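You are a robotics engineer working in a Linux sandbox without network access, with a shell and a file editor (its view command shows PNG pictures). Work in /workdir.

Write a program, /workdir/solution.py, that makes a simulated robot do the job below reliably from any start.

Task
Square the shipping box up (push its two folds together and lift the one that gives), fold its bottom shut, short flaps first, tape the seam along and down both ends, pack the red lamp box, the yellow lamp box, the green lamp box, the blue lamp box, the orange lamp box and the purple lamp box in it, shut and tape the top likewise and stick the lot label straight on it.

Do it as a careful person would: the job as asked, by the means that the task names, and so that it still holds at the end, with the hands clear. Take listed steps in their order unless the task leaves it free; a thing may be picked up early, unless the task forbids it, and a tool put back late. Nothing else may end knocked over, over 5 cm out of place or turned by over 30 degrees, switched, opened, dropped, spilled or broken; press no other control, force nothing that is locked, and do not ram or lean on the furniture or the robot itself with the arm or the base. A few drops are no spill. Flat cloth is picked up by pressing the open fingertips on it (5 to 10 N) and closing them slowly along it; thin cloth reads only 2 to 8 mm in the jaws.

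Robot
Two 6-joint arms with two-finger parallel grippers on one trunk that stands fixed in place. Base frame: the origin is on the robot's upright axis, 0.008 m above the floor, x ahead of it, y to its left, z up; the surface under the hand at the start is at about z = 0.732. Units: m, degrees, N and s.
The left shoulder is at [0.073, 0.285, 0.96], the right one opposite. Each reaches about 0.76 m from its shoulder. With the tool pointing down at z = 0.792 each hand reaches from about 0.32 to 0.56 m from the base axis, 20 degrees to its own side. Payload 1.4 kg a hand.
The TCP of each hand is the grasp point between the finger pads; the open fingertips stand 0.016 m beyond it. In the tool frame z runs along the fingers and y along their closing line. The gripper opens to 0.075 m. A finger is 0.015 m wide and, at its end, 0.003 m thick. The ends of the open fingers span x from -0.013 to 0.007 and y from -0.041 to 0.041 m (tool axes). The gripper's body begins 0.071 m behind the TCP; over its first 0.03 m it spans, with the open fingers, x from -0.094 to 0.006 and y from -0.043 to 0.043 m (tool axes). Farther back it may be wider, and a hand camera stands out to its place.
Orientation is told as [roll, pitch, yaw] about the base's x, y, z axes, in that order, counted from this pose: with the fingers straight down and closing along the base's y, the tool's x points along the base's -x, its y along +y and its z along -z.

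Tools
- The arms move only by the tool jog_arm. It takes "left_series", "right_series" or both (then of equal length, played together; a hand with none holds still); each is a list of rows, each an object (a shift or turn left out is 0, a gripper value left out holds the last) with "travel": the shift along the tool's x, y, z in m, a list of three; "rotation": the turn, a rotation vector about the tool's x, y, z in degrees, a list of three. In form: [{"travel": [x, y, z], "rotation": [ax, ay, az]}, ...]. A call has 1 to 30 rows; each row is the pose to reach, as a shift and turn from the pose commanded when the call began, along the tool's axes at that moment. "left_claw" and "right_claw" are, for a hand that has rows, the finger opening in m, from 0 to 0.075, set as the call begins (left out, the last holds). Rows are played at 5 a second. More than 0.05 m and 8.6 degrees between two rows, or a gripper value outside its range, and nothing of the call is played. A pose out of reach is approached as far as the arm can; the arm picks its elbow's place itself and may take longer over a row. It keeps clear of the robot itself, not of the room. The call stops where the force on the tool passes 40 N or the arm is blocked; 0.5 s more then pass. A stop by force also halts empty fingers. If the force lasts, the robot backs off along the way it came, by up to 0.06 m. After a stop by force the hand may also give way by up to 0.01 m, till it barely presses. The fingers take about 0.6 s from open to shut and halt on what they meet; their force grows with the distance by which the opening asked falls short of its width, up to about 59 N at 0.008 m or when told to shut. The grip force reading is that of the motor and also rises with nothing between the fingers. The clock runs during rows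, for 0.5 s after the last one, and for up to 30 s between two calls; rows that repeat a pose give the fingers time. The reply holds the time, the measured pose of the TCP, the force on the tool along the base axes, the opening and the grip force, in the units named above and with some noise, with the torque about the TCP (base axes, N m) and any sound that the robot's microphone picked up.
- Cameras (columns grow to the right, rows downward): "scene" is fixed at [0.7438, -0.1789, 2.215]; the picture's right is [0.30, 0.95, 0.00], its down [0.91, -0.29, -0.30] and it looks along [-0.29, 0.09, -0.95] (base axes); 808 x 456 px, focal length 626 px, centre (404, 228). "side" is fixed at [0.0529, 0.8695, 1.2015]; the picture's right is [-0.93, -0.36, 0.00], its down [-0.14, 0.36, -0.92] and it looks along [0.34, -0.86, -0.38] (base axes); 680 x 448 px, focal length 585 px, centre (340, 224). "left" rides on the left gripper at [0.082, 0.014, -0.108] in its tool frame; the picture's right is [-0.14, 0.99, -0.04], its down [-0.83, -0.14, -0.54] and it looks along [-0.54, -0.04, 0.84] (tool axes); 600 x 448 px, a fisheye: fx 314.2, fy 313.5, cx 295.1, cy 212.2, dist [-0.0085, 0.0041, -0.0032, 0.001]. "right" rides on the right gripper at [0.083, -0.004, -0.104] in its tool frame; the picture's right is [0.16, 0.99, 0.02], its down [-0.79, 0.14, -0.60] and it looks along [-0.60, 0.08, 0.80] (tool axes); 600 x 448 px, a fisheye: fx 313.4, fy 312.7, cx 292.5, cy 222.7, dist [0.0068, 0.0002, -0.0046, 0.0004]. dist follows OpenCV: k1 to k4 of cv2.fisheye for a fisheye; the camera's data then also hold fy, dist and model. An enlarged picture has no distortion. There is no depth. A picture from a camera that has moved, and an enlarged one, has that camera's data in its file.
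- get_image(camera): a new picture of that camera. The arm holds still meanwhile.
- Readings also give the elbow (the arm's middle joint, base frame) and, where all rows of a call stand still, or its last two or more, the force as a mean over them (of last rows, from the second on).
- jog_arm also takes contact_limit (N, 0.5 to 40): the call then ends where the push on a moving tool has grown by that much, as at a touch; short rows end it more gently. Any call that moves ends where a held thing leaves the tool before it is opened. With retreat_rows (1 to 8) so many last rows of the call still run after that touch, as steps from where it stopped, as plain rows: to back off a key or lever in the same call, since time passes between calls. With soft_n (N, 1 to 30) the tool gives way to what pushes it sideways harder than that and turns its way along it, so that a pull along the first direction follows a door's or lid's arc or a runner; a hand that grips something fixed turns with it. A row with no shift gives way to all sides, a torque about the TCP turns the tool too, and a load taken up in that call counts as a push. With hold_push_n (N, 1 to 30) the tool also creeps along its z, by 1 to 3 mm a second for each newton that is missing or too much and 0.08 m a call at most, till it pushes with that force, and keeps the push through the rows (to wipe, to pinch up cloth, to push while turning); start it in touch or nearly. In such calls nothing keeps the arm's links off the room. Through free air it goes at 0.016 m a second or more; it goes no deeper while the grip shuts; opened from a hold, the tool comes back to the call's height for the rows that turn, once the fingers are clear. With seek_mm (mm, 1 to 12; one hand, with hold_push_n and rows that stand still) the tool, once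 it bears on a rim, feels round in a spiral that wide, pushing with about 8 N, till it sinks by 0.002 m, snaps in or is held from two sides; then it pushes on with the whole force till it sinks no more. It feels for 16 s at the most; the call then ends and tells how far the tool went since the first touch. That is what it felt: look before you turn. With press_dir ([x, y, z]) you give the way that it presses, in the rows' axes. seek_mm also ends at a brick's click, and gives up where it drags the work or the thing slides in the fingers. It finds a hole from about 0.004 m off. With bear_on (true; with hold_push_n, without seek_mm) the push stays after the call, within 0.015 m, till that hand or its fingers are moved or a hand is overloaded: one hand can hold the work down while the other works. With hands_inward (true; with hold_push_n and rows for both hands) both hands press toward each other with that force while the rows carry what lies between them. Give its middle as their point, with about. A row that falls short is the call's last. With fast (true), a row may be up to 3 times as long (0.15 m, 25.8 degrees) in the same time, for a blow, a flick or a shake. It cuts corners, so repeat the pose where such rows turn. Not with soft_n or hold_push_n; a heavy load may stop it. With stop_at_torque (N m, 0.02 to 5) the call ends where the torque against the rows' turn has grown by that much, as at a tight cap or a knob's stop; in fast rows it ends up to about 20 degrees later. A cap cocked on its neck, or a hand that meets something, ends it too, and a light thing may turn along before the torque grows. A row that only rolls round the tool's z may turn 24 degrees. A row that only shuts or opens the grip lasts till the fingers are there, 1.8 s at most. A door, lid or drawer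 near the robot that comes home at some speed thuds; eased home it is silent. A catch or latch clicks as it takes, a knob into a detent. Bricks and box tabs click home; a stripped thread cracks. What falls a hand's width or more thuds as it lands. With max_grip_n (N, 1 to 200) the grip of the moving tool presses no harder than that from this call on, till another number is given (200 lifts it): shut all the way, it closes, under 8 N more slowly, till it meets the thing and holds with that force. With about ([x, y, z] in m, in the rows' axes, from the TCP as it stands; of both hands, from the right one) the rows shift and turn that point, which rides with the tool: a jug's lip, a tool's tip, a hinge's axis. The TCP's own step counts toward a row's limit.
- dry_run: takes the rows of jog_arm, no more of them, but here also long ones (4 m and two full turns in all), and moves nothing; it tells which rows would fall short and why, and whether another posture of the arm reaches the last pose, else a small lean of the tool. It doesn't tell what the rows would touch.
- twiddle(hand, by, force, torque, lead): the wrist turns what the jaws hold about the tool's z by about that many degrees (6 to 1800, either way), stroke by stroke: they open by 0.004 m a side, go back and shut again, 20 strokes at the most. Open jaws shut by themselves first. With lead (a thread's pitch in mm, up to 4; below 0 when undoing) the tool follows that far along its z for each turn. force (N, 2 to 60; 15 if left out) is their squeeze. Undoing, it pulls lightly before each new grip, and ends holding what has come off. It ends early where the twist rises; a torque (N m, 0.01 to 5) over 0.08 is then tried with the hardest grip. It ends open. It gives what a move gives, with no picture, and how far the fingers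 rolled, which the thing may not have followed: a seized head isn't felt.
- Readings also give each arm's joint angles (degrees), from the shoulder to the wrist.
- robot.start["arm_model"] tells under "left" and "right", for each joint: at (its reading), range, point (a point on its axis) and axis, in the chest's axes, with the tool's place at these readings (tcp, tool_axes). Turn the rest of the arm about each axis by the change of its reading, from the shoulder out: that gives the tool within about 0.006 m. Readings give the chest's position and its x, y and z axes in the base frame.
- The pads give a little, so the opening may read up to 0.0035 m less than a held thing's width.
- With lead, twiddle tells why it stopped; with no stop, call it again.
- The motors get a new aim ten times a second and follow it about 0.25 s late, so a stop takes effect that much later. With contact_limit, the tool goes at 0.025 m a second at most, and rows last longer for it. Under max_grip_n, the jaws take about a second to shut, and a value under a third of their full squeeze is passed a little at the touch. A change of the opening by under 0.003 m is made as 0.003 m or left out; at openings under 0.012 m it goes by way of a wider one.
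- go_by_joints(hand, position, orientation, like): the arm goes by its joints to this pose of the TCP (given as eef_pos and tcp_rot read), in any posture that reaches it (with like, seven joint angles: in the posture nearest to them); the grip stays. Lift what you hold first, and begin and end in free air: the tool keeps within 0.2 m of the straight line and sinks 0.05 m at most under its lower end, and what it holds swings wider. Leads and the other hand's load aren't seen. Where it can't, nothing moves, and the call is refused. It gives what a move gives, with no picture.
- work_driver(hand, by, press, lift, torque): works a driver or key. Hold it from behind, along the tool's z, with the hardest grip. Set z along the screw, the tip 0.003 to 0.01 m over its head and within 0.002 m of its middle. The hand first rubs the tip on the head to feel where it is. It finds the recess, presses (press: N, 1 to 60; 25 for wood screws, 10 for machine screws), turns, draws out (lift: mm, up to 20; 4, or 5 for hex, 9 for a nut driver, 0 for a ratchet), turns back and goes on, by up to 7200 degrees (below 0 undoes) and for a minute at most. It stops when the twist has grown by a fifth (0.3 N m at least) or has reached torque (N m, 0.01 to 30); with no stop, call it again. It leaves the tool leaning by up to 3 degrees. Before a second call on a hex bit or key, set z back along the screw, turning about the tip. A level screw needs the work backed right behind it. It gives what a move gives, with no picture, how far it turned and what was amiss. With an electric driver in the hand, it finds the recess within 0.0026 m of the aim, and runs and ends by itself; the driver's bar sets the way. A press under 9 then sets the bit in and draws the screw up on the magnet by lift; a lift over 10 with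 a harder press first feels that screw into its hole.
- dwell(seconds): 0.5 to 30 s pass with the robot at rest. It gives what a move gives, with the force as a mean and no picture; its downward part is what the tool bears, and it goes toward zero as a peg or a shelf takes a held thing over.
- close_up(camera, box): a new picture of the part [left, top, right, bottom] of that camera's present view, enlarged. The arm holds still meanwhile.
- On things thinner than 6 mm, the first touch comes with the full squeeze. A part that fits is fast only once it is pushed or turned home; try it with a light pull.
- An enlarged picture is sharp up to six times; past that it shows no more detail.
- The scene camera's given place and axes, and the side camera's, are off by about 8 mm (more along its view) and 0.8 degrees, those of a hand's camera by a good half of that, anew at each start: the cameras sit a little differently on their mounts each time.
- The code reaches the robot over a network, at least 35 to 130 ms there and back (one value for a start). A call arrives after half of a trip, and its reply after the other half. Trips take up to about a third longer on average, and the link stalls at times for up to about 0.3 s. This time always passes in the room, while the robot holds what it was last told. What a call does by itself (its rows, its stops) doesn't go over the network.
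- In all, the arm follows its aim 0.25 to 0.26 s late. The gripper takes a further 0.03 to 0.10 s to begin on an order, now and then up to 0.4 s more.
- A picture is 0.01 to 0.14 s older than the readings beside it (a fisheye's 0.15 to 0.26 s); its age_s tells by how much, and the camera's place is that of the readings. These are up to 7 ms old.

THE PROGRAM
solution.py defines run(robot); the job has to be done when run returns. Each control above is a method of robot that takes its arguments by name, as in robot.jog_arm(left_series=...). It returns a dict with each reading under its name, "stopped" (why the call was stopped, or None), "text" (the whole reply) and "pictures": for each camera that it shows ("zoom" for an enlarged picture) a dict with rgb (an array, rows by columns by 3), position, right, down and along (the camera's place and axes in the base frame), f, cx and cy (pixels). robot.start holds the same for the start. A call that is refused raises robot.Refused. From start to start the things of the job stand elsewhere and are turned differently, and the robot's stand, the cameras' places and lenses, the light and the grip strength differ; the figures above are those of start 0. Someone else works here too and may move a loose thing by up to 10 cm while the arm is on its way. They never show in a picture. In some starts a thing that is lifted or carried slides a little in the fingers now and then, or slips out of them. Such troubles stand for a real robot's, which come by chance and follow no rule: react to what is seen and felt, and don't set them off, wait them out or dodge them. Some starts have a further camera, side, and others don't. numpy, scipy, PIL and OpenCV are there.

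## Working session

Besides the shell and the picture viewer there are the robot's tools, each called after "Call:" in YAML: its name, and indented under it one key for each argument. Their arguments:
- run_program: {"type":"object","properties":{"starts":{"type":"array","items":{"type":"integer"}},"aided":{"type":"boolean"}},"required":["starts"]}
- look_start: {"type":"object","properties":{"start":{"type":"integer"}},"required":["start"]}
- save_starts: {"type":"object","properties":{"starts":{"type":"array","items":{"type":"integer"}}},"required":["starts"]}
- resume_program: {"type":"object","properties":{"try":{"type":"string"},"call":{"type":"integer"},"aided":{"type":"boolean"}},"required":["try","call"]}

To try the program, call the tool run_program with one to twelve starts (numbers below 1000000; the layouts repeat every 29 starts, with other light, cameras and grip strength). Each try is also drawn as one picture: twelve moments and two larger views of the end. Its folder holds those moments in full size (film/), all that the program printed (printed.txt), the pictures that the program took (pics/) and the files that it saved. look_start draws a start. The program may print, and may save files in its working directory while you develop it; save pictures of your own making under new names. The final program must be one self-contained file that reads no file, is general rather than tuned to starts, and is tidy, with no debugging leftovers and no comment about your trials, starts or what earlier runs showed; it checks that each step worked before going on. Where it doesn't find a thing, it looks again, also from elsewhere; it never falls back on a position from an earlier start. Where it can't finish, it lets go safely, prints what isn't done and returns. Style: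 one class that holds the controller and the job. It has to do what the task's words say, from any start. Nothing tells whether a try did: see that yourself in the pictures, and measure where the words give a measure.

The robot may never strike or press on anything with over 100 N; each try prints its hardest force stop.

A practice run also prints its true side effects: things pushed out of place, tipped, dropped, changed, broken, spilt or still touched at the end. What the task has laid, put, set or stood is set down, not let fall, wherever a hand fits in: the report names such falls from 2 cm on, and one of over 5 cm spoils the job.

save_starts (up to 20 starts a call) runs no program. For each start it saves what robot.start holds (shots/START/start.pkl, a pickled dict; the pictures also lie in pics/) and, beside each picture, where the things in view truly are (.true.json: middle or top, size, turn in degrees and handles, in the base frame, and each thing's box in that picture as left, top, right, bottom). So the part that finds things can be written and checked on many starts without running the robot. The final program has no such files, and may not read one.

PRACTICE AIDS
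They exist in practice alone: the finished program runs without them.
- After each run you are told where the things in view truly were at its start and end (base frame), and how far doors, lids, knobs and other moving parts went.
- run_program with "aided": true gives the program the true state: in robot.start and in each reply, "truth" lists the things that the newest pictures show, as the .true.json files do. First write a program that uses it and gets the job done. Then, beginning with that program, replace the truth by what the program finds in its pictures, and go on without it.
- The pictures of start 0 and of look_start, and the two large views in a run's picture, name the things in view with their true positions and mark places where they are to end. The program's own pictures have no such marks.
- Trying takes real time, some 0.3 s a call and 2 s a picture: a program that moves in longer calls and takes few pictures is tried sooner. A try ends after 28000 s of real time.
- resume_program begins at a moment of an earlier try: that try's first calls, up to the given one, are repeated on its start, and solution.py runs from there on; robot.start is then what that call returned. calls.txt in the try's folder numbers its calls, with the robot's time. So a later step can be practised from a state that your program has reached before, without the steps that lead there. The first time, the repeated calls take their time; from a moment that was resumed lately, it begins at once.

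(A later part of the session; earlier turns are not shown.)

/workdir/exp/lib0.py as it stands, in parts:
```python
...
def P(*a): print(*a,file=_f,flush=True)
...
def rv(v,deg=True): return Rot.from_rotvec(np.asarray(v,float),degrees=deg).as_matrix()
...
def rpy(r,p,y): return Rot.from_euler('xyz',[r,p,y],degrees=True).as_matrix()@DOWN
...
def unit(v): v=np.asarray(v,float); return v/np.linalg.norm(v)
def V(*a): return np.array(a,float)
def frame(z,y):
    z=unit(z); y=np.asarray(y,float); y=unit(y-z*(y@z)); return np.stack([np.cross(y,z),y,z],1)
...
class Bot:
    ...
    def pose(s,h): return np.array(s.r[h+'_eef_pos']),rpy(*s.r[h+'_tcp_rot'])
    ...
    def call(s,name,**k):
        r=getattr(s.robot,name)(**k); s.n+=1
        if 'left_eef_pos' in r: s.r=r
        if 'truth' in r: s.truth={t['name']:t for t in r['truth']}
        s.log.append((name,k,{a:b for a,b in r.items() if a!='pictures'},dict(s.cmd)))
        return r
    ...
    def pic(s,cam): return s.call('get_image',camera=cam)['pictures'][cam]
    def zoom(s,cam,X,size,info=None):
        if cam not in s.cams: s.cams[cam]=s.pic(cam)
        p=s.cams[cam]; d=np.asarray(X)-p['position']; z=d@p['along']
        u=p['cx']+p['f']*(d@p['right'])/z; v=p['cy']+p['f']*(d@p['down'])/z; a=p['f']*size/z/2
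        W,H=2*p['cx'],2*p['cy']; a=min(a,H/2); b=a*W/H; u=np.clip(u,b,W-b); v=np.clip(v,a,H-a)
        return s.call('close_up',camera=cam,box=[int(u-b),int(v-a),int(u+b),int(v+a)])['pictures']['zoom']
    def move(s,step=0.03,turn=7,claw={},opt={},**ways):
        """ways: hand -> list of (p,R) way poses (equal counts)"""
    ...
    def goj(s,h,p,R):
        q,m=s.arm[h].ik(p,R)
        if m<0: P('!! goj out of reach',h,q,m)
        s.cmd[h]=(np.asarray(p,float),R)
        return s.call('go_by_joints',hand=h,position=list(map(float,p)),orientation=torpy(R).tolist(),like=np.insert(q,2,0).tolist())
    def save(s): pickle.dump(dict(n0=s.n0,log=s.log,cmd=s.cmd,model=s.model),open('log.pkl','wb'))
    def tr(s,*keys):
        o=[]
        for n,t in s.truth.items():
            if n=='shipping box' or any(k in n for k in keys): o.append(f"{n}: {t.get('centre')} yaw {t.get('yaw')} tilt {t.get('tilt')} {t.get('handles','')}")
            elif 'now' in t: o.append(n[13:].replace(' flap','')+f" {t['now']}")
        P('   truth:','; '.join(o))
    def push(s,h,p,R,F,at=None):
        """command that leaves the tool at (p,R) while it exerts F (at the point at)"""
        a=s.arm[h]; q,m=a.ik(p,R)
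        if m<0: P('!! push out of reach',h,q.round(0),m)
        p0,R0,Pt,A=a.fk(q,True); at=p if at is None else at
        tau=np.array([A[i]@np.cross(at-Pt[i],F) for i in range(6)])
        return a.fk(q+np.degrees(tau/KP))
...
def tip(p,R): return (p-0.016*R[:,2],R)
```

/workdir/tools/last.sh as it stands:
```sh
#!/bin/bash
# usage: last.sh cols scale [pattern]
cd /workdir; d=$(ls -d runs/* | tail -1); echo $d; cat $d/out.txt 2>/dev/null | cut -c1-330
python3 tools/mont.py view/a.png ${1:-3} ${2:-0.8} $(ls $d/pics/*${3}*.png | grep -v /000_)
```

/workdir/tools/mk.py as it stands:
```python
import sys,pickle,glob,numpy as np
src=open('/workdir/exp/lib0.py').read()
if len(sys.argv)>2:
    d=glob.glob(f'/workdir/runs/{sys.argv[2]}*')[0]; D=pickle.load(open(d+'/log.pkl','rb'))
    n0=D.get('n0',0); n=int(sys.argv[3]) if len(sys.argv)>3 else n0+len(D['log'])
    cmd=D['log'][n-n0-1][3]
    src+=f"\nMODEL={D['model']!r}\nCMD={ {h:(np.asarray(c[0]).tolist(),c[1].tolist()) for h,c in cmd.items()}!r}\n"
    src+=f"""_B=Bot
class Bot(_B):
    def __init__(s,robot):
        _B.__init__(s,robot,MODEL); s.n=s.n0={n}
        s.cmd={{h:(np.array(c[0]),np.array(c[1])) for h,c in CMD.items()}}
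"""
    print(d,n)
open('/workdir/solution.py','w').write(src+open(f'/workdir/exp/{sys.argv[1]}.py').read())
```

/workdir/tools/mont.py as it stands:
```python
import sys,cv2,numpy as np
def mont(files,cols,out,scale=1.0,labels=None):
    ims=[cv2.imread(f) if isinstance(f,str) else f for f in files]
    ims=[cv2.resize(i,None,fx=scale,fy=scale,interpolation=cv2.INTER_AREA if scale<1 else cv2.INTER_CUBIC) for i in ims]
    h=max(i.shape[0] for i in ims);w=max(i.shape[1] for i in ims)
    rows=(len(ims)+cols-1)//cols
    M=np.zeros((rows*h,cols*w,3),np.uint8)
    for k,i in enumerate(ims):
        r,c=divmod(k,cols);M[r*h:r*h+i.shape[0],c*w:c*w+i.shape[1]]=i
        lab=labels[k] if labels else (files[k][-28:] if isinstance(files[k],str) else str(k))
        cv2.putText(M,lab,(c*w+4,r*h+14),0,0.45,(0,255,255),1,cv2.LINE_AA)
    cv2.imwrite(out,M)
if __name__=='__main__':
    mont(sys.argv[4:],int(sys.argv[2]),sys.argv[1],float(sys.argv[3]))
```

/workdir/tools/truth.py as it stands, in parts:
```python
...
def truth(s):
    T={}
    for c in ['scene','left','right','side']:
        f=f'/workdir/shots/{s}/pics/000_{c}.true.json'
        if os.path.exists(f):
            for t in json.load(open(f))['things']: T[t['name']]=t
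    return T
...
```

```bash
cd /workdir; for d in $(ls -d runs/* | tail -3); do cat $d/out.txt; done; python3 tools/mont.py view/a.png 3 0.7 $(for d in $(ls -d runs/* | tail -3); do ls $d/pics/*zoom.png; done)
```

```text
/workdir/runs/011_start13
[2]  l p [0.4781 0.2849 0.75  ] err mm [1.8 0.3 3.2] deg [ 0.1 -0.2  0.2] F [-0.8, 0.4, 0.8] w 0.0 
[2]  r p [ 0.5165 -0.1104  0.7482] err mm [-1.4  1.2  1.4] deg [-0.3 -0.   0.1] F [-8.0, -3.4, 2.0] w 0.0 
3 0 5 5 4 0.3708 [0.4795 0.2699 0.7332] [ 0.5187 -0.0988  0.7327] [1.8, 4.9, 0.4] [-7.1, -5.6, 2.5]
4 0 5 20 6 0.368 [0.4793 0.2687 0.7328] [ 0.5186 -0.0972  0.732 ] [-1.2, 6.9, 2.0] [-3.8, -4.6, 1.3]
5 5 5 30 8 0.3659 [0.4792 0.2674 0.7329] [ 0.514  -0.096   0.7593] [-3.7, 7.6, 1.1] [5.6, -6.2, -1.6]
6 10 5 30 8 0.3656 [0.4795 0.267  0.7331] [ 0.5146 -0.0921  0.7917] [0.2, 6.9, 0.2] [3.0, -5.8, -0.8]
7 10 5 30 8 0.3656 [0.4795 0.267  0.7331] [ 0.5146 -0.0921  0.7914] [-1.4, 7.3, -0.4] [2.0, -5.3, 0.5]
8 10 38 30 8 0.3667 [0.4781 0.2662 0.7421] [ 0.5159 -0.0954  0.7899] [-3.7, 5.7, 3.2] [1.9, -7.9, 0.3]
9 10 38 -5 8 0.3709 [0.4783 0.2664 0.7422] [ 0.5178 -0.0983  0.7967] [-0.7, 4.6, 3.9] [-6.2, -12.6, 1.0]
10 10 5 -5 8 0.3694 [0.4825 0.2688 0.7332] [ 0.5148 -0.0937  0.7966] [-6.9, 8.5, -0.3] [0.2, -7.5, 1.1]
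11 10 5 30 12 0.363 [0.4827 0.2654 0.7338] [ 0.5124 -0.0917  0.7919] [-2.9, 11.5, -2.1] [2.4, -10.7, 1.5]
12 10 38 30 12 0.364 [0.4794 0.2649 0.7423] [ 0.5136 -0.094   0.7919] [-5.8, 7.6, 3.8] [2.9, -11.9, 1.5]
13 10 38 -5 12 0.3678 [0.4797 0.265  0.7425] [ 0.5176 -0.0968  0.7966] [-2.9, 8.1, 3.0] [-3.7, -14.5, 1.4]
14 10 5 -5 12 0.3663 [0.4838 0.2678 0.7339] [ 0.5152 -0.0916  0.797 ] [-3.3, 10.8, 0.3] [-0.3, -12.0, 2.3]
15 10 5 30 16 0.3601 [0.4844 0.2625 0.7341] [ 0.5134 -0.0912  0.7947] [-2.3, 14.1, -1.7] [-4.5, -14.3, 2.8]
16 10 38 30 16 0.3614 [0.4788 0.2632 0.7436] [ 0.5141 -0.0927  0.7952] [-7.9, 12.1, 5.4] [1.4, -15.8, 1.7]
17 10 38 -5 16 0.3644 [0.4791 0.2631 0.7439] [ 0.5183 -0.0952  0.7975] [-3.0, 12.5, 1.9] [-5.8, -21.3, 2.1]
18 10 5 -5 16 0.3626 [0.4849 0.2664 0.7343] [ 0.5149 -0.0894  0.7978] [-1.3, 16.5, 0.2] [-0.9, -16.4, 2.4]
19 10 5 30 20 0.3567 [0.4857 0.261  0.7348] [ 0.512  -0.0897  0.7945] [-1.0, 18.1, 0.0] [3.4, -17.1, 2.0]
20 10 38 30 20 0.3587 [0.4774 0.2628 0.7437] [ 0.5125 -0.0905  0.7946] [-5.6, 15.1, 1.7] [3.4, -18.2, 3.5]
21 10 38 -5 20 0.3609 [0.4781 0.2628 0.7436] [ 0.5188 -0.0918  0.797 ] [-3.5, 16.0, 1.1] [-4.6, -24.2, 3.0]
22 10 5 -5 20 0.3589 [0.4852 0.2628 0.7365] [ 0.5171 -0.0893  0.7978] [-2.6, 18.8, 0.6] [-0.3, -19.4, 3.6]
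23 10 5 30 24 0.3538 [0.4862 0.2598 0.7374] [ 0.5095 -0.0891  0.7905] [-0.3, 22.6, -1.7] [3.1, -20.1, 3.6]
24 10 38 30 24 0.3556 [0.4815 0.2618 0.7434] [ 0.5098 -0.0894  0.7906] [-6.8, 19.0, 1.1] [2.9, -22.5, 3.8]
25 10 38 -5 24 0.3457 [0.4825 0.2597 0.7453] [ 0.5212 -0.0797  0.7984] [-3.3, 20.3, -0.1] [0.7, -23.5, 8.9]
26 10 5 -5 24 0.3463 [0.4874 0.2592 0.7361] [ 0.5212 -0.0798  0.7985] [0.5, 22.6, -4.0] [2.8, -21.2, 7.5]
   [0.497, 0.157, 0.733] [29.5, 29.5, 150.5]
[28]  l p [0.4845 0.2613 0.7513] err mm [ -3.3 116.3 -35.4] deg [22.9  1.6  5.7] F [-2.8, 21.4, -1.6] w 0.0 
[28]  r p [ 0.5159 -0.08    0.8136] err mm [  35.5 -134.9  -16.5] deg [-23.7  -3.   -9.2] F [2.6, -21.7, 7.8] w 0.0 
/workdir/runs/011_start28
[2]  l p [0.4533 0.1803 0.7489] err mm [ 0.2 -0.3  3.1] deg [ 0.3 -0.2  0.1] F [-0.1, 0.6, 2.2] w 0.0 
[2]  r p [ 0.5228 -0.2132  0.7486] err mm [ 0.5 -1.5  2.8] deg [ 0.1 -0.3 -0.3] F [-7.4, -0.3, 1.0] w 0.0 
3 0 5 5 4 0.3659 [0.4597 0.1643 0.7318] [ 0.5238 -0.1959  0.7335] [0.9, 5.4, 4.1] [2.9, -1.8, -0.6]
4 0 5 20 6 0.3645 [0.4598 0.1632 0.732 ] [ 0.5226 -0.1958  0.7344] [-2.6, 5.6, 1.0] [-0.6, -3.5, 0.3]
5 5 5 30 8 0.3637 [0.4604 0.1617 0.7326] [ 0.5182 -0.1964  0.7579] [2.2, 5.4, 1.0] [8.7, -7.6, -1.1]
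6 10 5 30 8 0.364 [0.4602 0.1617 0.7324] [ 0.5158 -0.1936  0.7881] [-1.3, 6.2, -0.5] [4.3, -7.3, 0.0]
7 10 5 30 8 0.364 [0.4602 0.1617 0.7323] [ 0.5157 -0.1936  0.7879] [-2.3, 6.0, -1.7] [2.5, -6.9, 0.7]
8 10 38 30 8 0.3623 [0.463  0.1573 0.7469] [ 0.5168 -0.1987  0.7869] [-1.7, 6.7, 4.5] [2.8, -9.0, -0.5]
9 10 38 -5 8 0.3619 [0.4631 0.1572 0.7471] [ 0.5216 -0.1974  0.7897] [-1.7, 6.0, 3.7] [3.4, -8.9, 1.0]
10 10 5 -5 8 0.3634 [0.4578 0.16   0.7316] [ 0.5203 -0.1933  0.7899] [-6.8, 8.7, 0.0] [1.7, -7.1, -0.2]
11 10 5 30 12 0.3603 [0.4601 0.1582 0.7323] [ 0.5197 -0.1915  0.7953] [-2.2, 9.5, -0.7] [-4.9, -9.5, 1.6]
12 10 38 30 12 0.3593 [0.4602 0.158  0.7435] [ 0.5208 -0.1924  0.7951] [1.5, 9.7, 2.0] [0.0, -11.6, 1.2]
13 10 38 -5 12 0.3589 [0.46   0.1579 0.7431] [ 0.5217 -0.1923  0.791 ] [-2.1, 9.1, 1.9] [-0.7, -12.4, 0.6]
14 10 5 -5 12 0.3601 [0.4599 0.1606 0.732 ] [ 0.5208 -0.1893  0.7912] [-8.8, 12.4, 0.4] [1.6, -11.7, 1.4]
15 10 5 30 16 0.3576 [0.4612 0.1576 0.733 ] [ 0.5184 -0.1899  0.7952] [-1.4, 13.3, -2.4] [-0.1, -14.1, 2.4]
16 10 38 30 16 0.3566 [0.4588 0.1561 0.7435] [ 0.5191 -0.1916  0.7949] [-7.6, 11.8, 4.4] [1.1, -14.9, 1.7]
17 10 38 -5 16 0.3565 [0.4589 0.1561 0.7436] [ 0.5215 -0.192   0.7882] [-3.7, 11.9, 1.9] [4.4, -14.8, 2.6]
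18 10 5 -5 16 0.3568 [0.4615 0.1598 0.7329] [ 0.5179 -0.1882  0.7882] [-6.0, 15.7, -2.2] [2.3, -14.5, 2.0]
19 10 5 30 20 0.3544 [0.464  0.1556 0.7334] [ 0.5172 -0.1894  0.7942] [-3.8, 18.1, -3.5] [1.3, -17.6, 1.8]
20 10 38 30 20 0.354 [0.4576 0.1554 0.7441] [ 0.5175 -0.1898  0.7943] [-8.0, 15.8, 2.0] [2.0, -18.5, 2.7]
21 10 38 -5 20 0.3422 [0.4588 0.1537 0.7454] [ 0.52   -0.1793  0.7951] [-5.0, 15.9, 0.3] [5.1, -16.2, 5.9]
22 10 5 -5 20 0.3452 [0.4619 0.1558 0.7361] [ 0.5193 -0.1795  0.7945] [-9.0, 19.8, -1.9] [3.2, -17.9, 4.6]
STOP stopped in row 9 (right hand): the force on the tool passed its limit at 48 N (the readings are from after the stop); the commanded pose is now the measured one
23 10 5 30 24 0.261 [0.4629 0.1073 0.7454] [ 0.5095 -0.1405  0.8126] [-0.2, 2.1, 1.0] [0.1, -2.1, 0.7]
   [0.482, 0.0, 0.733] [72.0, 72.0, 108.0]
[25]  l p [0.4606 0.1098 0.7612] err mm [ 0.4 -1.3  0.5] deg [-0.5 -0.1 -0.1] F [0.6, 1.9, 0.6] w 0.0 
[25]  r p [ 0.507  -0.1491  0.8257] err mm [-0.2  1.2  0.6] deg [0.6 0.1 0.2] F [0.5, -2.1, -0.6] w 0.0 
/workdir/runs/011_start3
[2]  l p [0.4669 0.195  0.7515] err mm [ 1.6 -1.   2.7] deg [ 0.2 -0.3 -0.2] F [0.5, -0.1, 3.0] w 0.0 
[2]  r p [ 0.4774 -0.2029  0.75  ] err mm [-1.8 -0.7  1.2] deg [-0.3  0.1  0.1] F [-0.5, 0.4, 0.6] w 0.0 
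3 0 5 5 4 0.3416 [0.4686 0.1625 0.7384] [ 0.479  -0.179   0.7362] [0.6, -0.1, 0.0] [-0.4, -0.2, 1.8]
4 0 5 20 6 0.3099 [0.4711 0.1473 0.7387] [ 0.4781 -0.1626  0.7432] [-3.2, 2.1, 0.8] [-2.0, -0.2, 1.2]
   [0.472, 0.097, 0.735] [2.0, 178.0]
[6]  l p [0.4698 0.1505 0.7551] err mm [1.  1.2 2.3] deg [ 0.3 -0.1  0.2] F [-1.5, 0.8, 0.1] w 0.0 
[6]  r p [ 0.4765 -0.1692  0.7576] err mm [ 0.8 -1.5  1.8] deg [-0.7 -0.1 -0.2] F [-1.3, 0.8, 0.5] w 0.0 
```

View /workdir/view/a.png

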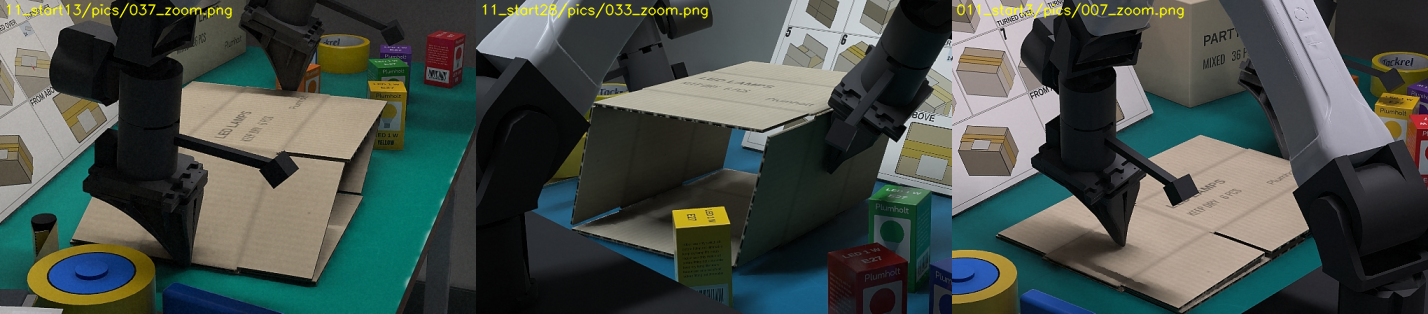

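```bash
cd /workdir && cat >> exp/lib0.py <<'E'
def project(p,X):
    X=np.asarray(X,float); d=X-p['position']
    x,y,z=d@p['right'],d@p['down'],d@p['along']
    if p.get('model')=='fisheye':
        r=np.hypot(x,y)+1e-12; th=np.arctan2(r,z); k=p['dist']
        td=th*(1+k[0]*th**2+k[1]*th**4+k[2]*th**6+k[3]*th**8)
        return np.stack([p['cx']+p['f']*td*x/r,p['cy']+p['fy']*td*y/r],-1)
    return np.stack([p['cx']+p['f']*x/z,p['cy']+p['f']*y/z],-1)
def hzoom(b,h,Xs,a=40):
    p=b.pic(h)
    for x in Xs:
        u,v=project(p,x); u=np.clip(u,a*4/3,600-a*4/3); v=np.clip(v,a,448-a)
        b.call('close_up',camera=h,box=[int(u-a*4/3),int(v-a),int(u+a*4/3),int(v+a)])
E
cat > exp/e6.py <<'E'
def run(robot):
    b=Bot(robot)
    t=b.truth['shipping box inside']; yaw=t['yaw']; u=V(np.cos(np.radians(yaw)),np.sin(np.radians(yaw)),0); a=np.cross(Z,u)
    c=V(*t['top'])+0.049*a; c[2]=b.truth['red lamp box']['foot_top_z'][0]
    def cam(h,pos,R): b.goj(h,pos-R@V(0.082,0,-0.108),R)
    L=c-0.11*u-0.05*a; Rr=c+0.26*u-0.05*a
    cam('left',L-0.16*a-0.025*u+0.05*Z,rpy(0,-75,0)); hzoom(b,'left',[L])
    cam('right',Rr-0.15*a+0.02*u+0.13*Z,rpy(0,-60,10)); hzoom(b,'right',[Rr])
    g=V(0.53,0.235,0.76)
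    cam('left',g+V(-0.07,0,0.2),rpy(0,-50,0)); hzoom(b,'left',[g],60)
    cam('left',g+V(-0.05,0.13,0.14),rpy(0,-45,-20)); hzoom(b,'left',[g],60)
    b.move(left=(V(0.3,0.5,1.0),rpy(0,0,0)))
    b.zoom('scene',V(0.404,0.244,0.759),0.3); b.tr('gun')
    b.save()
E
python3 tools/mk.py e6
```

```text
(no output)
```

Call:
run_program:
  starts: [28]
  aided: true

```text
start 28: the program ran to its end; ended at 10 s after 14 calls; force stops 0; side effects: none; picture: runs/012_start28/film.png
truly, at the start (base frame, m): red lamp box middle [0.352, -0.347, 0.774], turned -15.0 degrees; shipping box inside top [0.429, 0.048, 0.809], turned -80.0 degrees; yellow lamp box middle [0.314, -0.181, 0.774], turned -121.0 degrees; green lamp box middle [0.488, -0.255, 0.774], turned -57.0 degrees; blue lamp box middle [0.396, -0.416, 0.774], turned -96.0 degrees; orange lamp box middle [0.487, -0.495, 0.774], turned 102.0 degrees; purple lamp box middle [0.335, -0.487, 0.774], turned 58.0 degrees; lot label middle [0.405, 0.457, 0.805], turned -112.0 degrees; shipping box left bottom flap middle [0.383, 0.076, 0.738], turned to 0.0 degrees (shut 90.0, open 0.0); shipping box front bottom flap middle [0.385, 0.04, 0.732], turned to 0.0 degrees (shut 90.0, open 0.0); shipping box back bottom flap middle [0.411, -0.107, 0.741], turned to 0.0 degrees (shut 90.0, open 0.0); shipping box right bottom flap middle [0.421, -0.141, 0.735], turned to -0.0 degrees (shut 90.0, open 0.0); shipping box left wall middle [0.472, 0.091, 0.738], turned to 2.0 degrees (shut 90.0, open 0.0); shipping box back wall middle [0.504, -0.091, 0.741], turned to 178.0 degrees (shut 90.0, open 0.0); blue tape gun middle [0.404, 0.244, 0.759], turned 6.0 degrees; shipping box left top flap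 middle [0.56, 0.107, 0.738], turned to 0.0 degrees (shut 90.0, open 0.0)
truly, at the end (base frame, m): shipping box middle [0.478, 0.057, 0.732], turned -80.0 degrees; red lamp box middle [0.352, -0.347, 0.774], turned -15.0 degrees; shipping box inside top [0.429, 0.048, 0.809], turned -80.0 degrees; yellow lamp box middle [0.314, -0.181, 0.774], turned -121.0 degrees; green lamp box middle [0.488, -0.255, 0.774], turned -57.0 degrees; blue lamp box middle [0.396, -0.416, 0.774], turned -96.0 degrees; orange lamp box middle [0.487, -0.495, 0.774], turned 102.0 degrees; purple lamp box middle [0.335, -0.487, 0.774], turned 58.0 degrees; lot label middle [0.405, 0.457, 0.805], turned -112.0 degrees; shipping box right bottom flap middle [0.421, -0.141, 0.735], turned to -0.0 degrees (shut 90.0, open 0.0); shipping box right wall middle [0.51, -0.126, 0.735], turned to 2.0 degrees (shut 90.0, open 0.0); shipping box back bottom flap middle [0.411, -0.107, 0.741], turned to 0.0 degrees (shut 90.0, open 0.0); shipping box back wall middle [0.504, -0.091, 0.741], turned to 178.0 degrees (shut 90.0, open 0.0); shipping box back top flap middle [0.596, -0.075, 0.741], turned to 0.0 degrees (shut 90.0, open 0.0); label feeder middle [0.44, 0.443, 0.768], turned -112.0 degrees; shipping box front bottom flap middle [0.385, 0.04, 0.732], turned to 0.0 degrees (shut 90.0, open 0.0)
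truly, parts that move: shipping box left bottom flap turns from 90 (shut) to 0 (open) degrees: 0 at the start, 0 to 0 on the way, 0 at the end; shipping box front bottom flap turns from 90 (shut) to 0 (open) degrees: 0 at the start, 0 to 0 on the way, 0 at the end; shipping box back bottom flap turns from 90 (shut) to 0 (open) degrees: 0 at the start, 0 to 0 on the way, 0 at the end; shipping box right bottom flap turns from 90 (shut) to 0 (open) degrees: -0 at the start, -0 to -0 on the way, -0 at the end; shipping box left wall turns from 90 (shut) to 0 (open) degrees: 2 at the start, 2 to 2 on the way, 2 at the end; shipping box back wall turns from 90 (shut) to 0 (open) degrees: 178 at the start, 178 to 178 on the way, 178 at the end; shipping box left top flap turns from 90 (shut) to 0 (open) degrees: 0 at the start, 0 to 0 on the way, 0 at the end; shipping box front top flap turns from 90 (shut) to 0 (open) degrees: 0 at the start, 0 to 0 on the way, 0 at the end
```

```bash
/workdir/tools/last.sh 3 0.9 zoom
```

```text
runs/012_start28
   truth: shipping box: [0.478, 0.057, 0.732] yaw -80.0 tilt 0 ; right bottom -0.0; right wall 2.0; back bottom 0.0; back wall 178.0; back top 0.0; front bottom 0.0
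```

View /workdir/view/a.png

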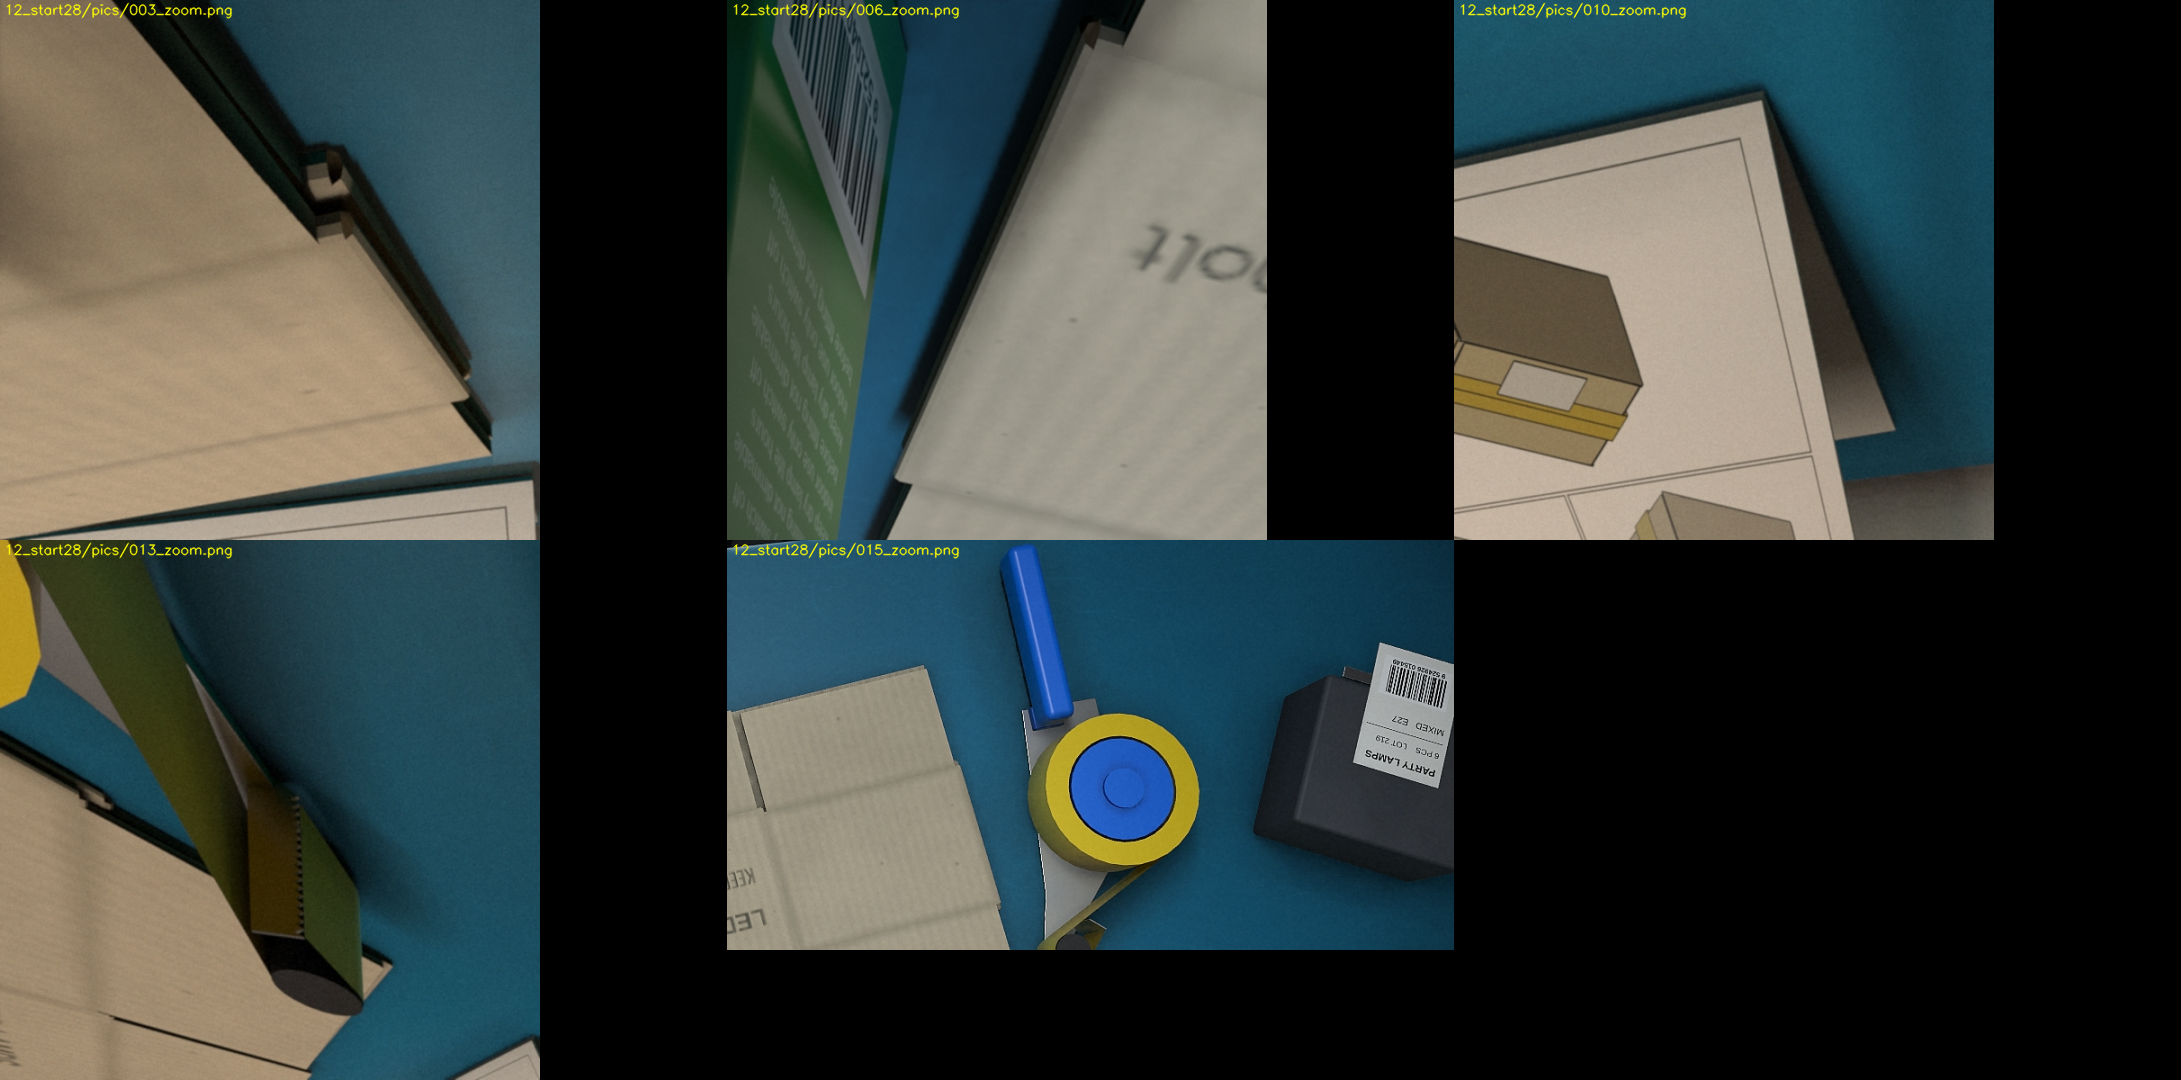

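```bash
cd /workdir && cat >> exp/lib0.py <<'E'
def tp(b,h): p,R=b.pose(h); return p+0.016*R[:,2]
def cs(t,e1,e2): return np.cos(np.radians(t))*e1+np.sin(np.radians(t))*e2
def short(b):
    t=b.truth; s=t.get('shipping box',{})
    P(f'  [{b.n}]',s.get('centre'),s.get('yaw'),s.get('tilt'),'th',[v['now'] for k,v in t.items() if 'wall' in k][:2],' '.join(k[13]+k.split()[3][0]+'='+str(v['now']) for k,v in sorted(t.items()) if 'flap' in k))
E
cat > exp/e7.py <<'E'
def run(robot):
    b=Bot(robot)
    t=b.truth['shipping box inside']; yaw=t['yaw']; u=cs(yaw,X,Y); a=np.cross(Z,u)
    c=V(*t['top'])+0.049*a; c[2]=b.truth['red lamp box']['foot_top_z'][0]
    def ori(tilt,lean=8): return rv(u*lean)@rv(a*tilt)@frame(-Z,-u)
    def look(): b.zoom('side',c+0.1*Z+0.05*u,0.4); short(b)
    L=c-0.125*u; Rr=c+0.272*u
    b.move(left=tip(L+0.15*Z,ori(-22)),right=tip(Rr+0.15*Z,ori(3,15)),claw={'left':0,'right':0})
    b.move(left=tip(L-0.008*Z,ori(-22)),right=tip(Rr-0.008*Z,ori(3)),step=0.015)
    zl,zr=tp(b,'left')[2],tp(b,'right')[2]; P(c,zl,zr)
    L=c-0.111*u; L[2]=zl; Rr[2]=zr+0.008; goal=Rr.copy()
    for i in range(4):
        b.move(left=b.push('left',*tip(L,ori(-22)),-4*Z+2*u,L),right=tip(goal,ori(3)),step=0.005)
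        e=Rr[2]-tp(b,'right')[2]; P('servo',e); goal[2]+=0.7*e
        if abs(e)<0.001: break
    def hold(L,Rr,tl,tr,f,lean,down=3):
        d=unit(Rr-L); return b.push('left',*tip(L,ori(-tl,lean[0])),f*d-down*Z,L),b.push('right',*tip(Rr,ori(tr,lean[1])),-f*d,Rr)
    def play(W,**k): b.move(left=[w[0] for w in W],right=[w[1] for w in W],**k); D=np.linalg.norm(tp(b,'left')-tp(b,'right')); P(b.n,round(D,4),tp(b,'left'),tp(b,'right'),b.r['left_ft_force'],b.r['right_ft_force']); return D
    Rr=L+0.372*u; Rr[2]=zr+0.008
    play([hold(L,Rr,22,3,5,(8,8))],step=0.006)
    L,Rr=tp(b,'left'),tp(b,'right'); D0=np.linalg.norm(Rr-L); u=unit((Rr-L)*[1,1,0]); Rr=L+D0*cs(9,u,Z)
    D0=play([hold(L,Rr,28,15,6,(8,15))],step=0.008,turn=3)
    for f in [9,12,15,18,21,24,27]:
        D=play([hold(L,Rr,28,15,f,(8,15))],step=0.008,turn=3)
        if D<D0-0.006: break
        D0=D
    P('gave at',f); look()
    H=L+0.223*u+0.003*Z
    def W(th,ph): return hold(H+0.222*cs(180-ph,u,Z)-0.003*Z,H+0.149*cs(th,u,Z),np.interp(ph,[0,15],[28,40]),np.interp(th,[25,90],[15,45]),np.interp(th,[25,60],[6,3]),(np.interp(ph,[0,45],[8,20]),np.interp(th,[25,90],[15,25])),3 if ph==0 else 0)
    for ths in [(25,30,40,50),(60,70,80,88)]: play([W(t,0) for t in ths],step=0.01,turn=4); look()
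    for phs in [(5,10,20),(30,40),(30,20,10,0)]: play([W(88,p) for p in phs],step=0.01,turn=4); look()
    b.move(left=tip(L-0.02*u+0.03*Z,ori(-28)),right=tip(H+0.15*Z+0.06*u,ori(45,25)),step=0.01); look()
    b.save()
E
python3 tools/mk.py e7
```

```text
(no output)
```

Call:
run_program:
  starts: [3]
  aided: true

```text
start 3: the program ran to its end; ended at 37 s after 27 calls; force stops 0; side effects: none; picture: runs/013_start3/film.png
truly, at the start (base frame, m): shipping box middle [0.472, 0.069, 0.735], turned -88.0 degrees; red lamp box middle [0.316, -0.224, 0.777], turned 42.0 degrees; shipping box inside top [0.423, 0.068, 0.811], turned -88.0 degrees; yellow lamp box middle [0.383, -0.257, 0.777], turned -160.0 degrees; green lamp box middle [0.384, -0.418, 0.777], turned -133.0 degrees; blue lamp box middle [0.371, -0.509, 0.777], turned 38.0 degrees; orange lamp box middle [0.493, -0.281, 0.777], turned 177.0 degrees; purple lamp box middle [0.378, -0.332, 0.777], turned -2.0 degrees; lot label middle [0.499, 0.501, 0.808], turned -67.0 degrees; shipping box front bottom flap middle [0.379, 0.066, 0.735], turned to 0.0 degrees (shut 90.0, open 0.0); shipping box back bottom flap middle [0.383, -0.083, 0.744], turned to 0.0 degrees (shut 90.0, open 0.0); shipping box left bottom flap middle [0.382, 0.102, 0.741], turned to 0.0 degrees (shut 90.0, open 0.0); shipping box back wall middle [0.477, -0.081, 0.744], turned to 178.0 degrees (shut 90.0, open 0.0); shipping box left wall middle [0.471, 0.104, 0.741], turned to 2.0 degrees (shut 90.0, open 0.0); shipping box back top flap middle [0.57, -0.078, 0.744], turned to 0.0 degrees (shut 90.0, open 0.0); shipping box left top flap middle [0.561, 0.107, 0.741], turned to 0.0 degrees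 (shut 90.0, open 0.0)
truly, at the end (base frame, m): shipping box middle [0.469, 0.055, 0.735], turned -85.0 degrees; red lamp box middle [0.316, -0.224, 0.777], turned 42.0 degrees; shipping box inside top [0.419, 0.051, 0.811], turned -85.0 degrees; yellow lamp box middle [0.383, -0.257, 0.777], turned -160.0 degrees; green lamp box middle [0.384, -0.418, 0.777], turned -133.0 degrees; blue lamp box middle [0.371, -0.509, 0.777], turned 38.0 degrees; orange lamp box middle [0.493, -0.281, 0.777], turned 177.0 degrees; purple lamp box middle [0.378, -0.332, 0.777], turned -2.0 degrees; lot label middle [0.499, 0.501, 0.808], turned -67.0 degrees; shipping box left wall middle [0.461, 0.143, 0.809], turned to 72.3 degrees (shut 90.0, open 0.0); shipping box right wall middle [0.48, -0.079, 0.808], turned to 72.3 degrees (shut 90.0, open 0.0); shipping box left top flap middle [0.551, 0.151, 0.809], turned to 0.0 degrees (shut 90.0, open 0.0); shipping box left bottom flap middle [0.372, 0.136, 0.809], turned to -0.0 degrees (shut 90.0, open 0.0); shipping box right bottom flap middle [0.39, -0.087, 0.807], turned to -0.0 degrees (shut 90.0, open 0.0); shipping box back wall middle [0.472, 0.009, 0.881], turned to 107.7 degrees (shut 90.0, open 0.0); shipping box right top flap middle [0.569, -0.072, 0.807], turned to -0.0 degrees (shut 90.0, open 0.0)
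truly, parts that move: shipping box front bottom flap turns from 90 (shut) to 0 (open) degrees: 0 at the start, 0 to 0 on the way, 0 at the end; shipping box back bottom flap turns from 90 (shut) to 0 (open) degrees: 0 at the start, 0 to 0 on the way, -0 at the end; shipping box left bottom flap turns from 90 (shut) to 0 (open) degrees: 0 at the start, 0 to 0 on the way, -0 at the end; shipping box back wall turns from 90 (shut) to 0 (open) degrees: 178 at the start, 48.5 to 178 on the way, 107.7 at the end; shipping box left wall turns from 90 (shut) to 0 (open) degrees: 2 at the start, 2 to 131.5 on the way, 72.3 at the end; shipping box back top flap turns from 90 (shut) to 0 (open) degrees: 0 at the start, 0 to 0 on the way, 0 at the end; shipping box left top flap turns from 90 (shut) to 0 (open) degrees: 0 at the start, 0 to 0 on the way, 0 at the end; shipping box front top flap turns from 90 (shut) to 0 (open) degrees: 0 at the start, 0 to 0 on the way, 0 at the end
```

```bash
/workdir/tools/last.sh 4 0.65 zoom
```

```text
runs/013_start3
[0.472  0.0697 0.733 ] 0.7289063956754612 0.7334746268052427
servo 0.0050127561564837775
servo 0.0011089945890404573
servo 0.00031275615648374
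6 0.3658 [0.4657 0.175  0.7294] [ 0.4815 -0.1902  0.7425] [0.9, 2.8, 1.9] [-4.7, -6.1, 0.7]
7 0.3659 [0.4663 0.1745 0.7297] [ 0.4785 -0.1874  0.7822] [2.7, 5.1, 0.6] [4.5, -5.3, -1.1]
8 0.3633 [0.4663 0.1737 0.7295] [ 0.4782 -0.1856  0.7819] [-0.5, 9.5, 1.4] [-0.6, -9.6, -0.2]
9 0.3609 [0.4662 0.1726 0.7297] [ 0.479  -0.1842  0.7823] [0.3, 11.9, -0.3] [-0.3, -11.3, 0.1]
10 0.3553 [0.4657 0.1714 0.7299] [ 0.4768 -0.1797  0.7837] [-2.4, 13.8, -0.1] [-2.0, -14.3, 0.9]
11 0.3533 [0.4658 0.1707 0.7304] [ 0.4768 -0.1784  0.7843] [-0.8, 17.2, -1.1] [-2.0, -16.4, 1.7]
12 0.3511 [0.4657 0.1697 0.7305] [ 0.4768 -0.1767  0.7864] [-0.6, 19.2, -1.0] [0.4, -19.5, 3.9]
13 0.3489 [0.4657 0.169  0.7306] [ 0.4764 -0.175   0.788 ] [-1.5, 22.3, -0.1] [-4.9, -22.3, 5.0]
14 0.3464 [0.4656 0.1683 0.7318] [ 0.4763 -0.1727  0.7915] [1.5, 27.4, -1.6] [-1.4, -25.5, 5.9]
gave at 27
  [15] [0.468, 0.064, 0.735] -87.0 0 th [21.7, 21.7] bb=-0.0 lb=-0.0 lt=0.0 rb=-0.0
16 0.3492 [0.4642 0.1745 0.7291] [ 0.4798 -0.1564  0.8395] [0.1, 2.6, 0.3] [2.9, -4.2, 0.1]
  [17] [0.468, 0.064, 0.737] -87.0 1 th [39.9, 39.9] bb=-0.0 lb=-0.0 lt=0.0 rb=-0.0
18 0.2781 [0.4642 0.1749 0.7289] [ 0.4751 -0.0499  0.8922] [-0.5, 3.8, 1.9] [-2.0, -2.2, 2.8]
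  [19] [0.47, 0.062, 0.736] -86.0 1 th [88.2, 88.2] lb=-0.0 lt=0.0 rb=-0.0 rt=-0.0
20 0.2225 [0.4658 0.1561 0.8041] [ 0.4752 -0.0476  0.8931] [1.4, 0.8, -2.2] [-0.8, -0.9, 3.0]
  [21] [0.47, 0.054, 0.774] -85.0 21 th [110.3, 110.3] lb=-0.0 lt=0.0 rb=-0.0 rt=-0.0
22 0.1654 [0.4649 0.1172 0.8707] [ 0.4762 -0.0464  0.8922] [-1.5, 1.7, -1.2] [-0.1, -1.9, 0.9]
  [23] [0.468, 0.035, 0.809] -83.0 43 th [131.5, 131.5] bb=-0.0 lb=-0.0 lt=0.0 rb=-0.0
24 0.2662 [0.4621 0.1685 0.729 ] [ 0.4742 -0.046   0.8863] [-0.4, 0.3, 0.1] [-3.8, -1.8, 0.5]
  [25] [0.469, 0.055, 0.736] -85.0 1 th [93.3, 93.3] lb=-0.0 lt=0.0 rb=-0.0 rt=-0.0
  [27] [0.469, 0.055, 0.735] -85.0 0 th [72.3, 72.3] lb=-0.0 lt=0.0 rb=-0.0 rt=-0.0
```

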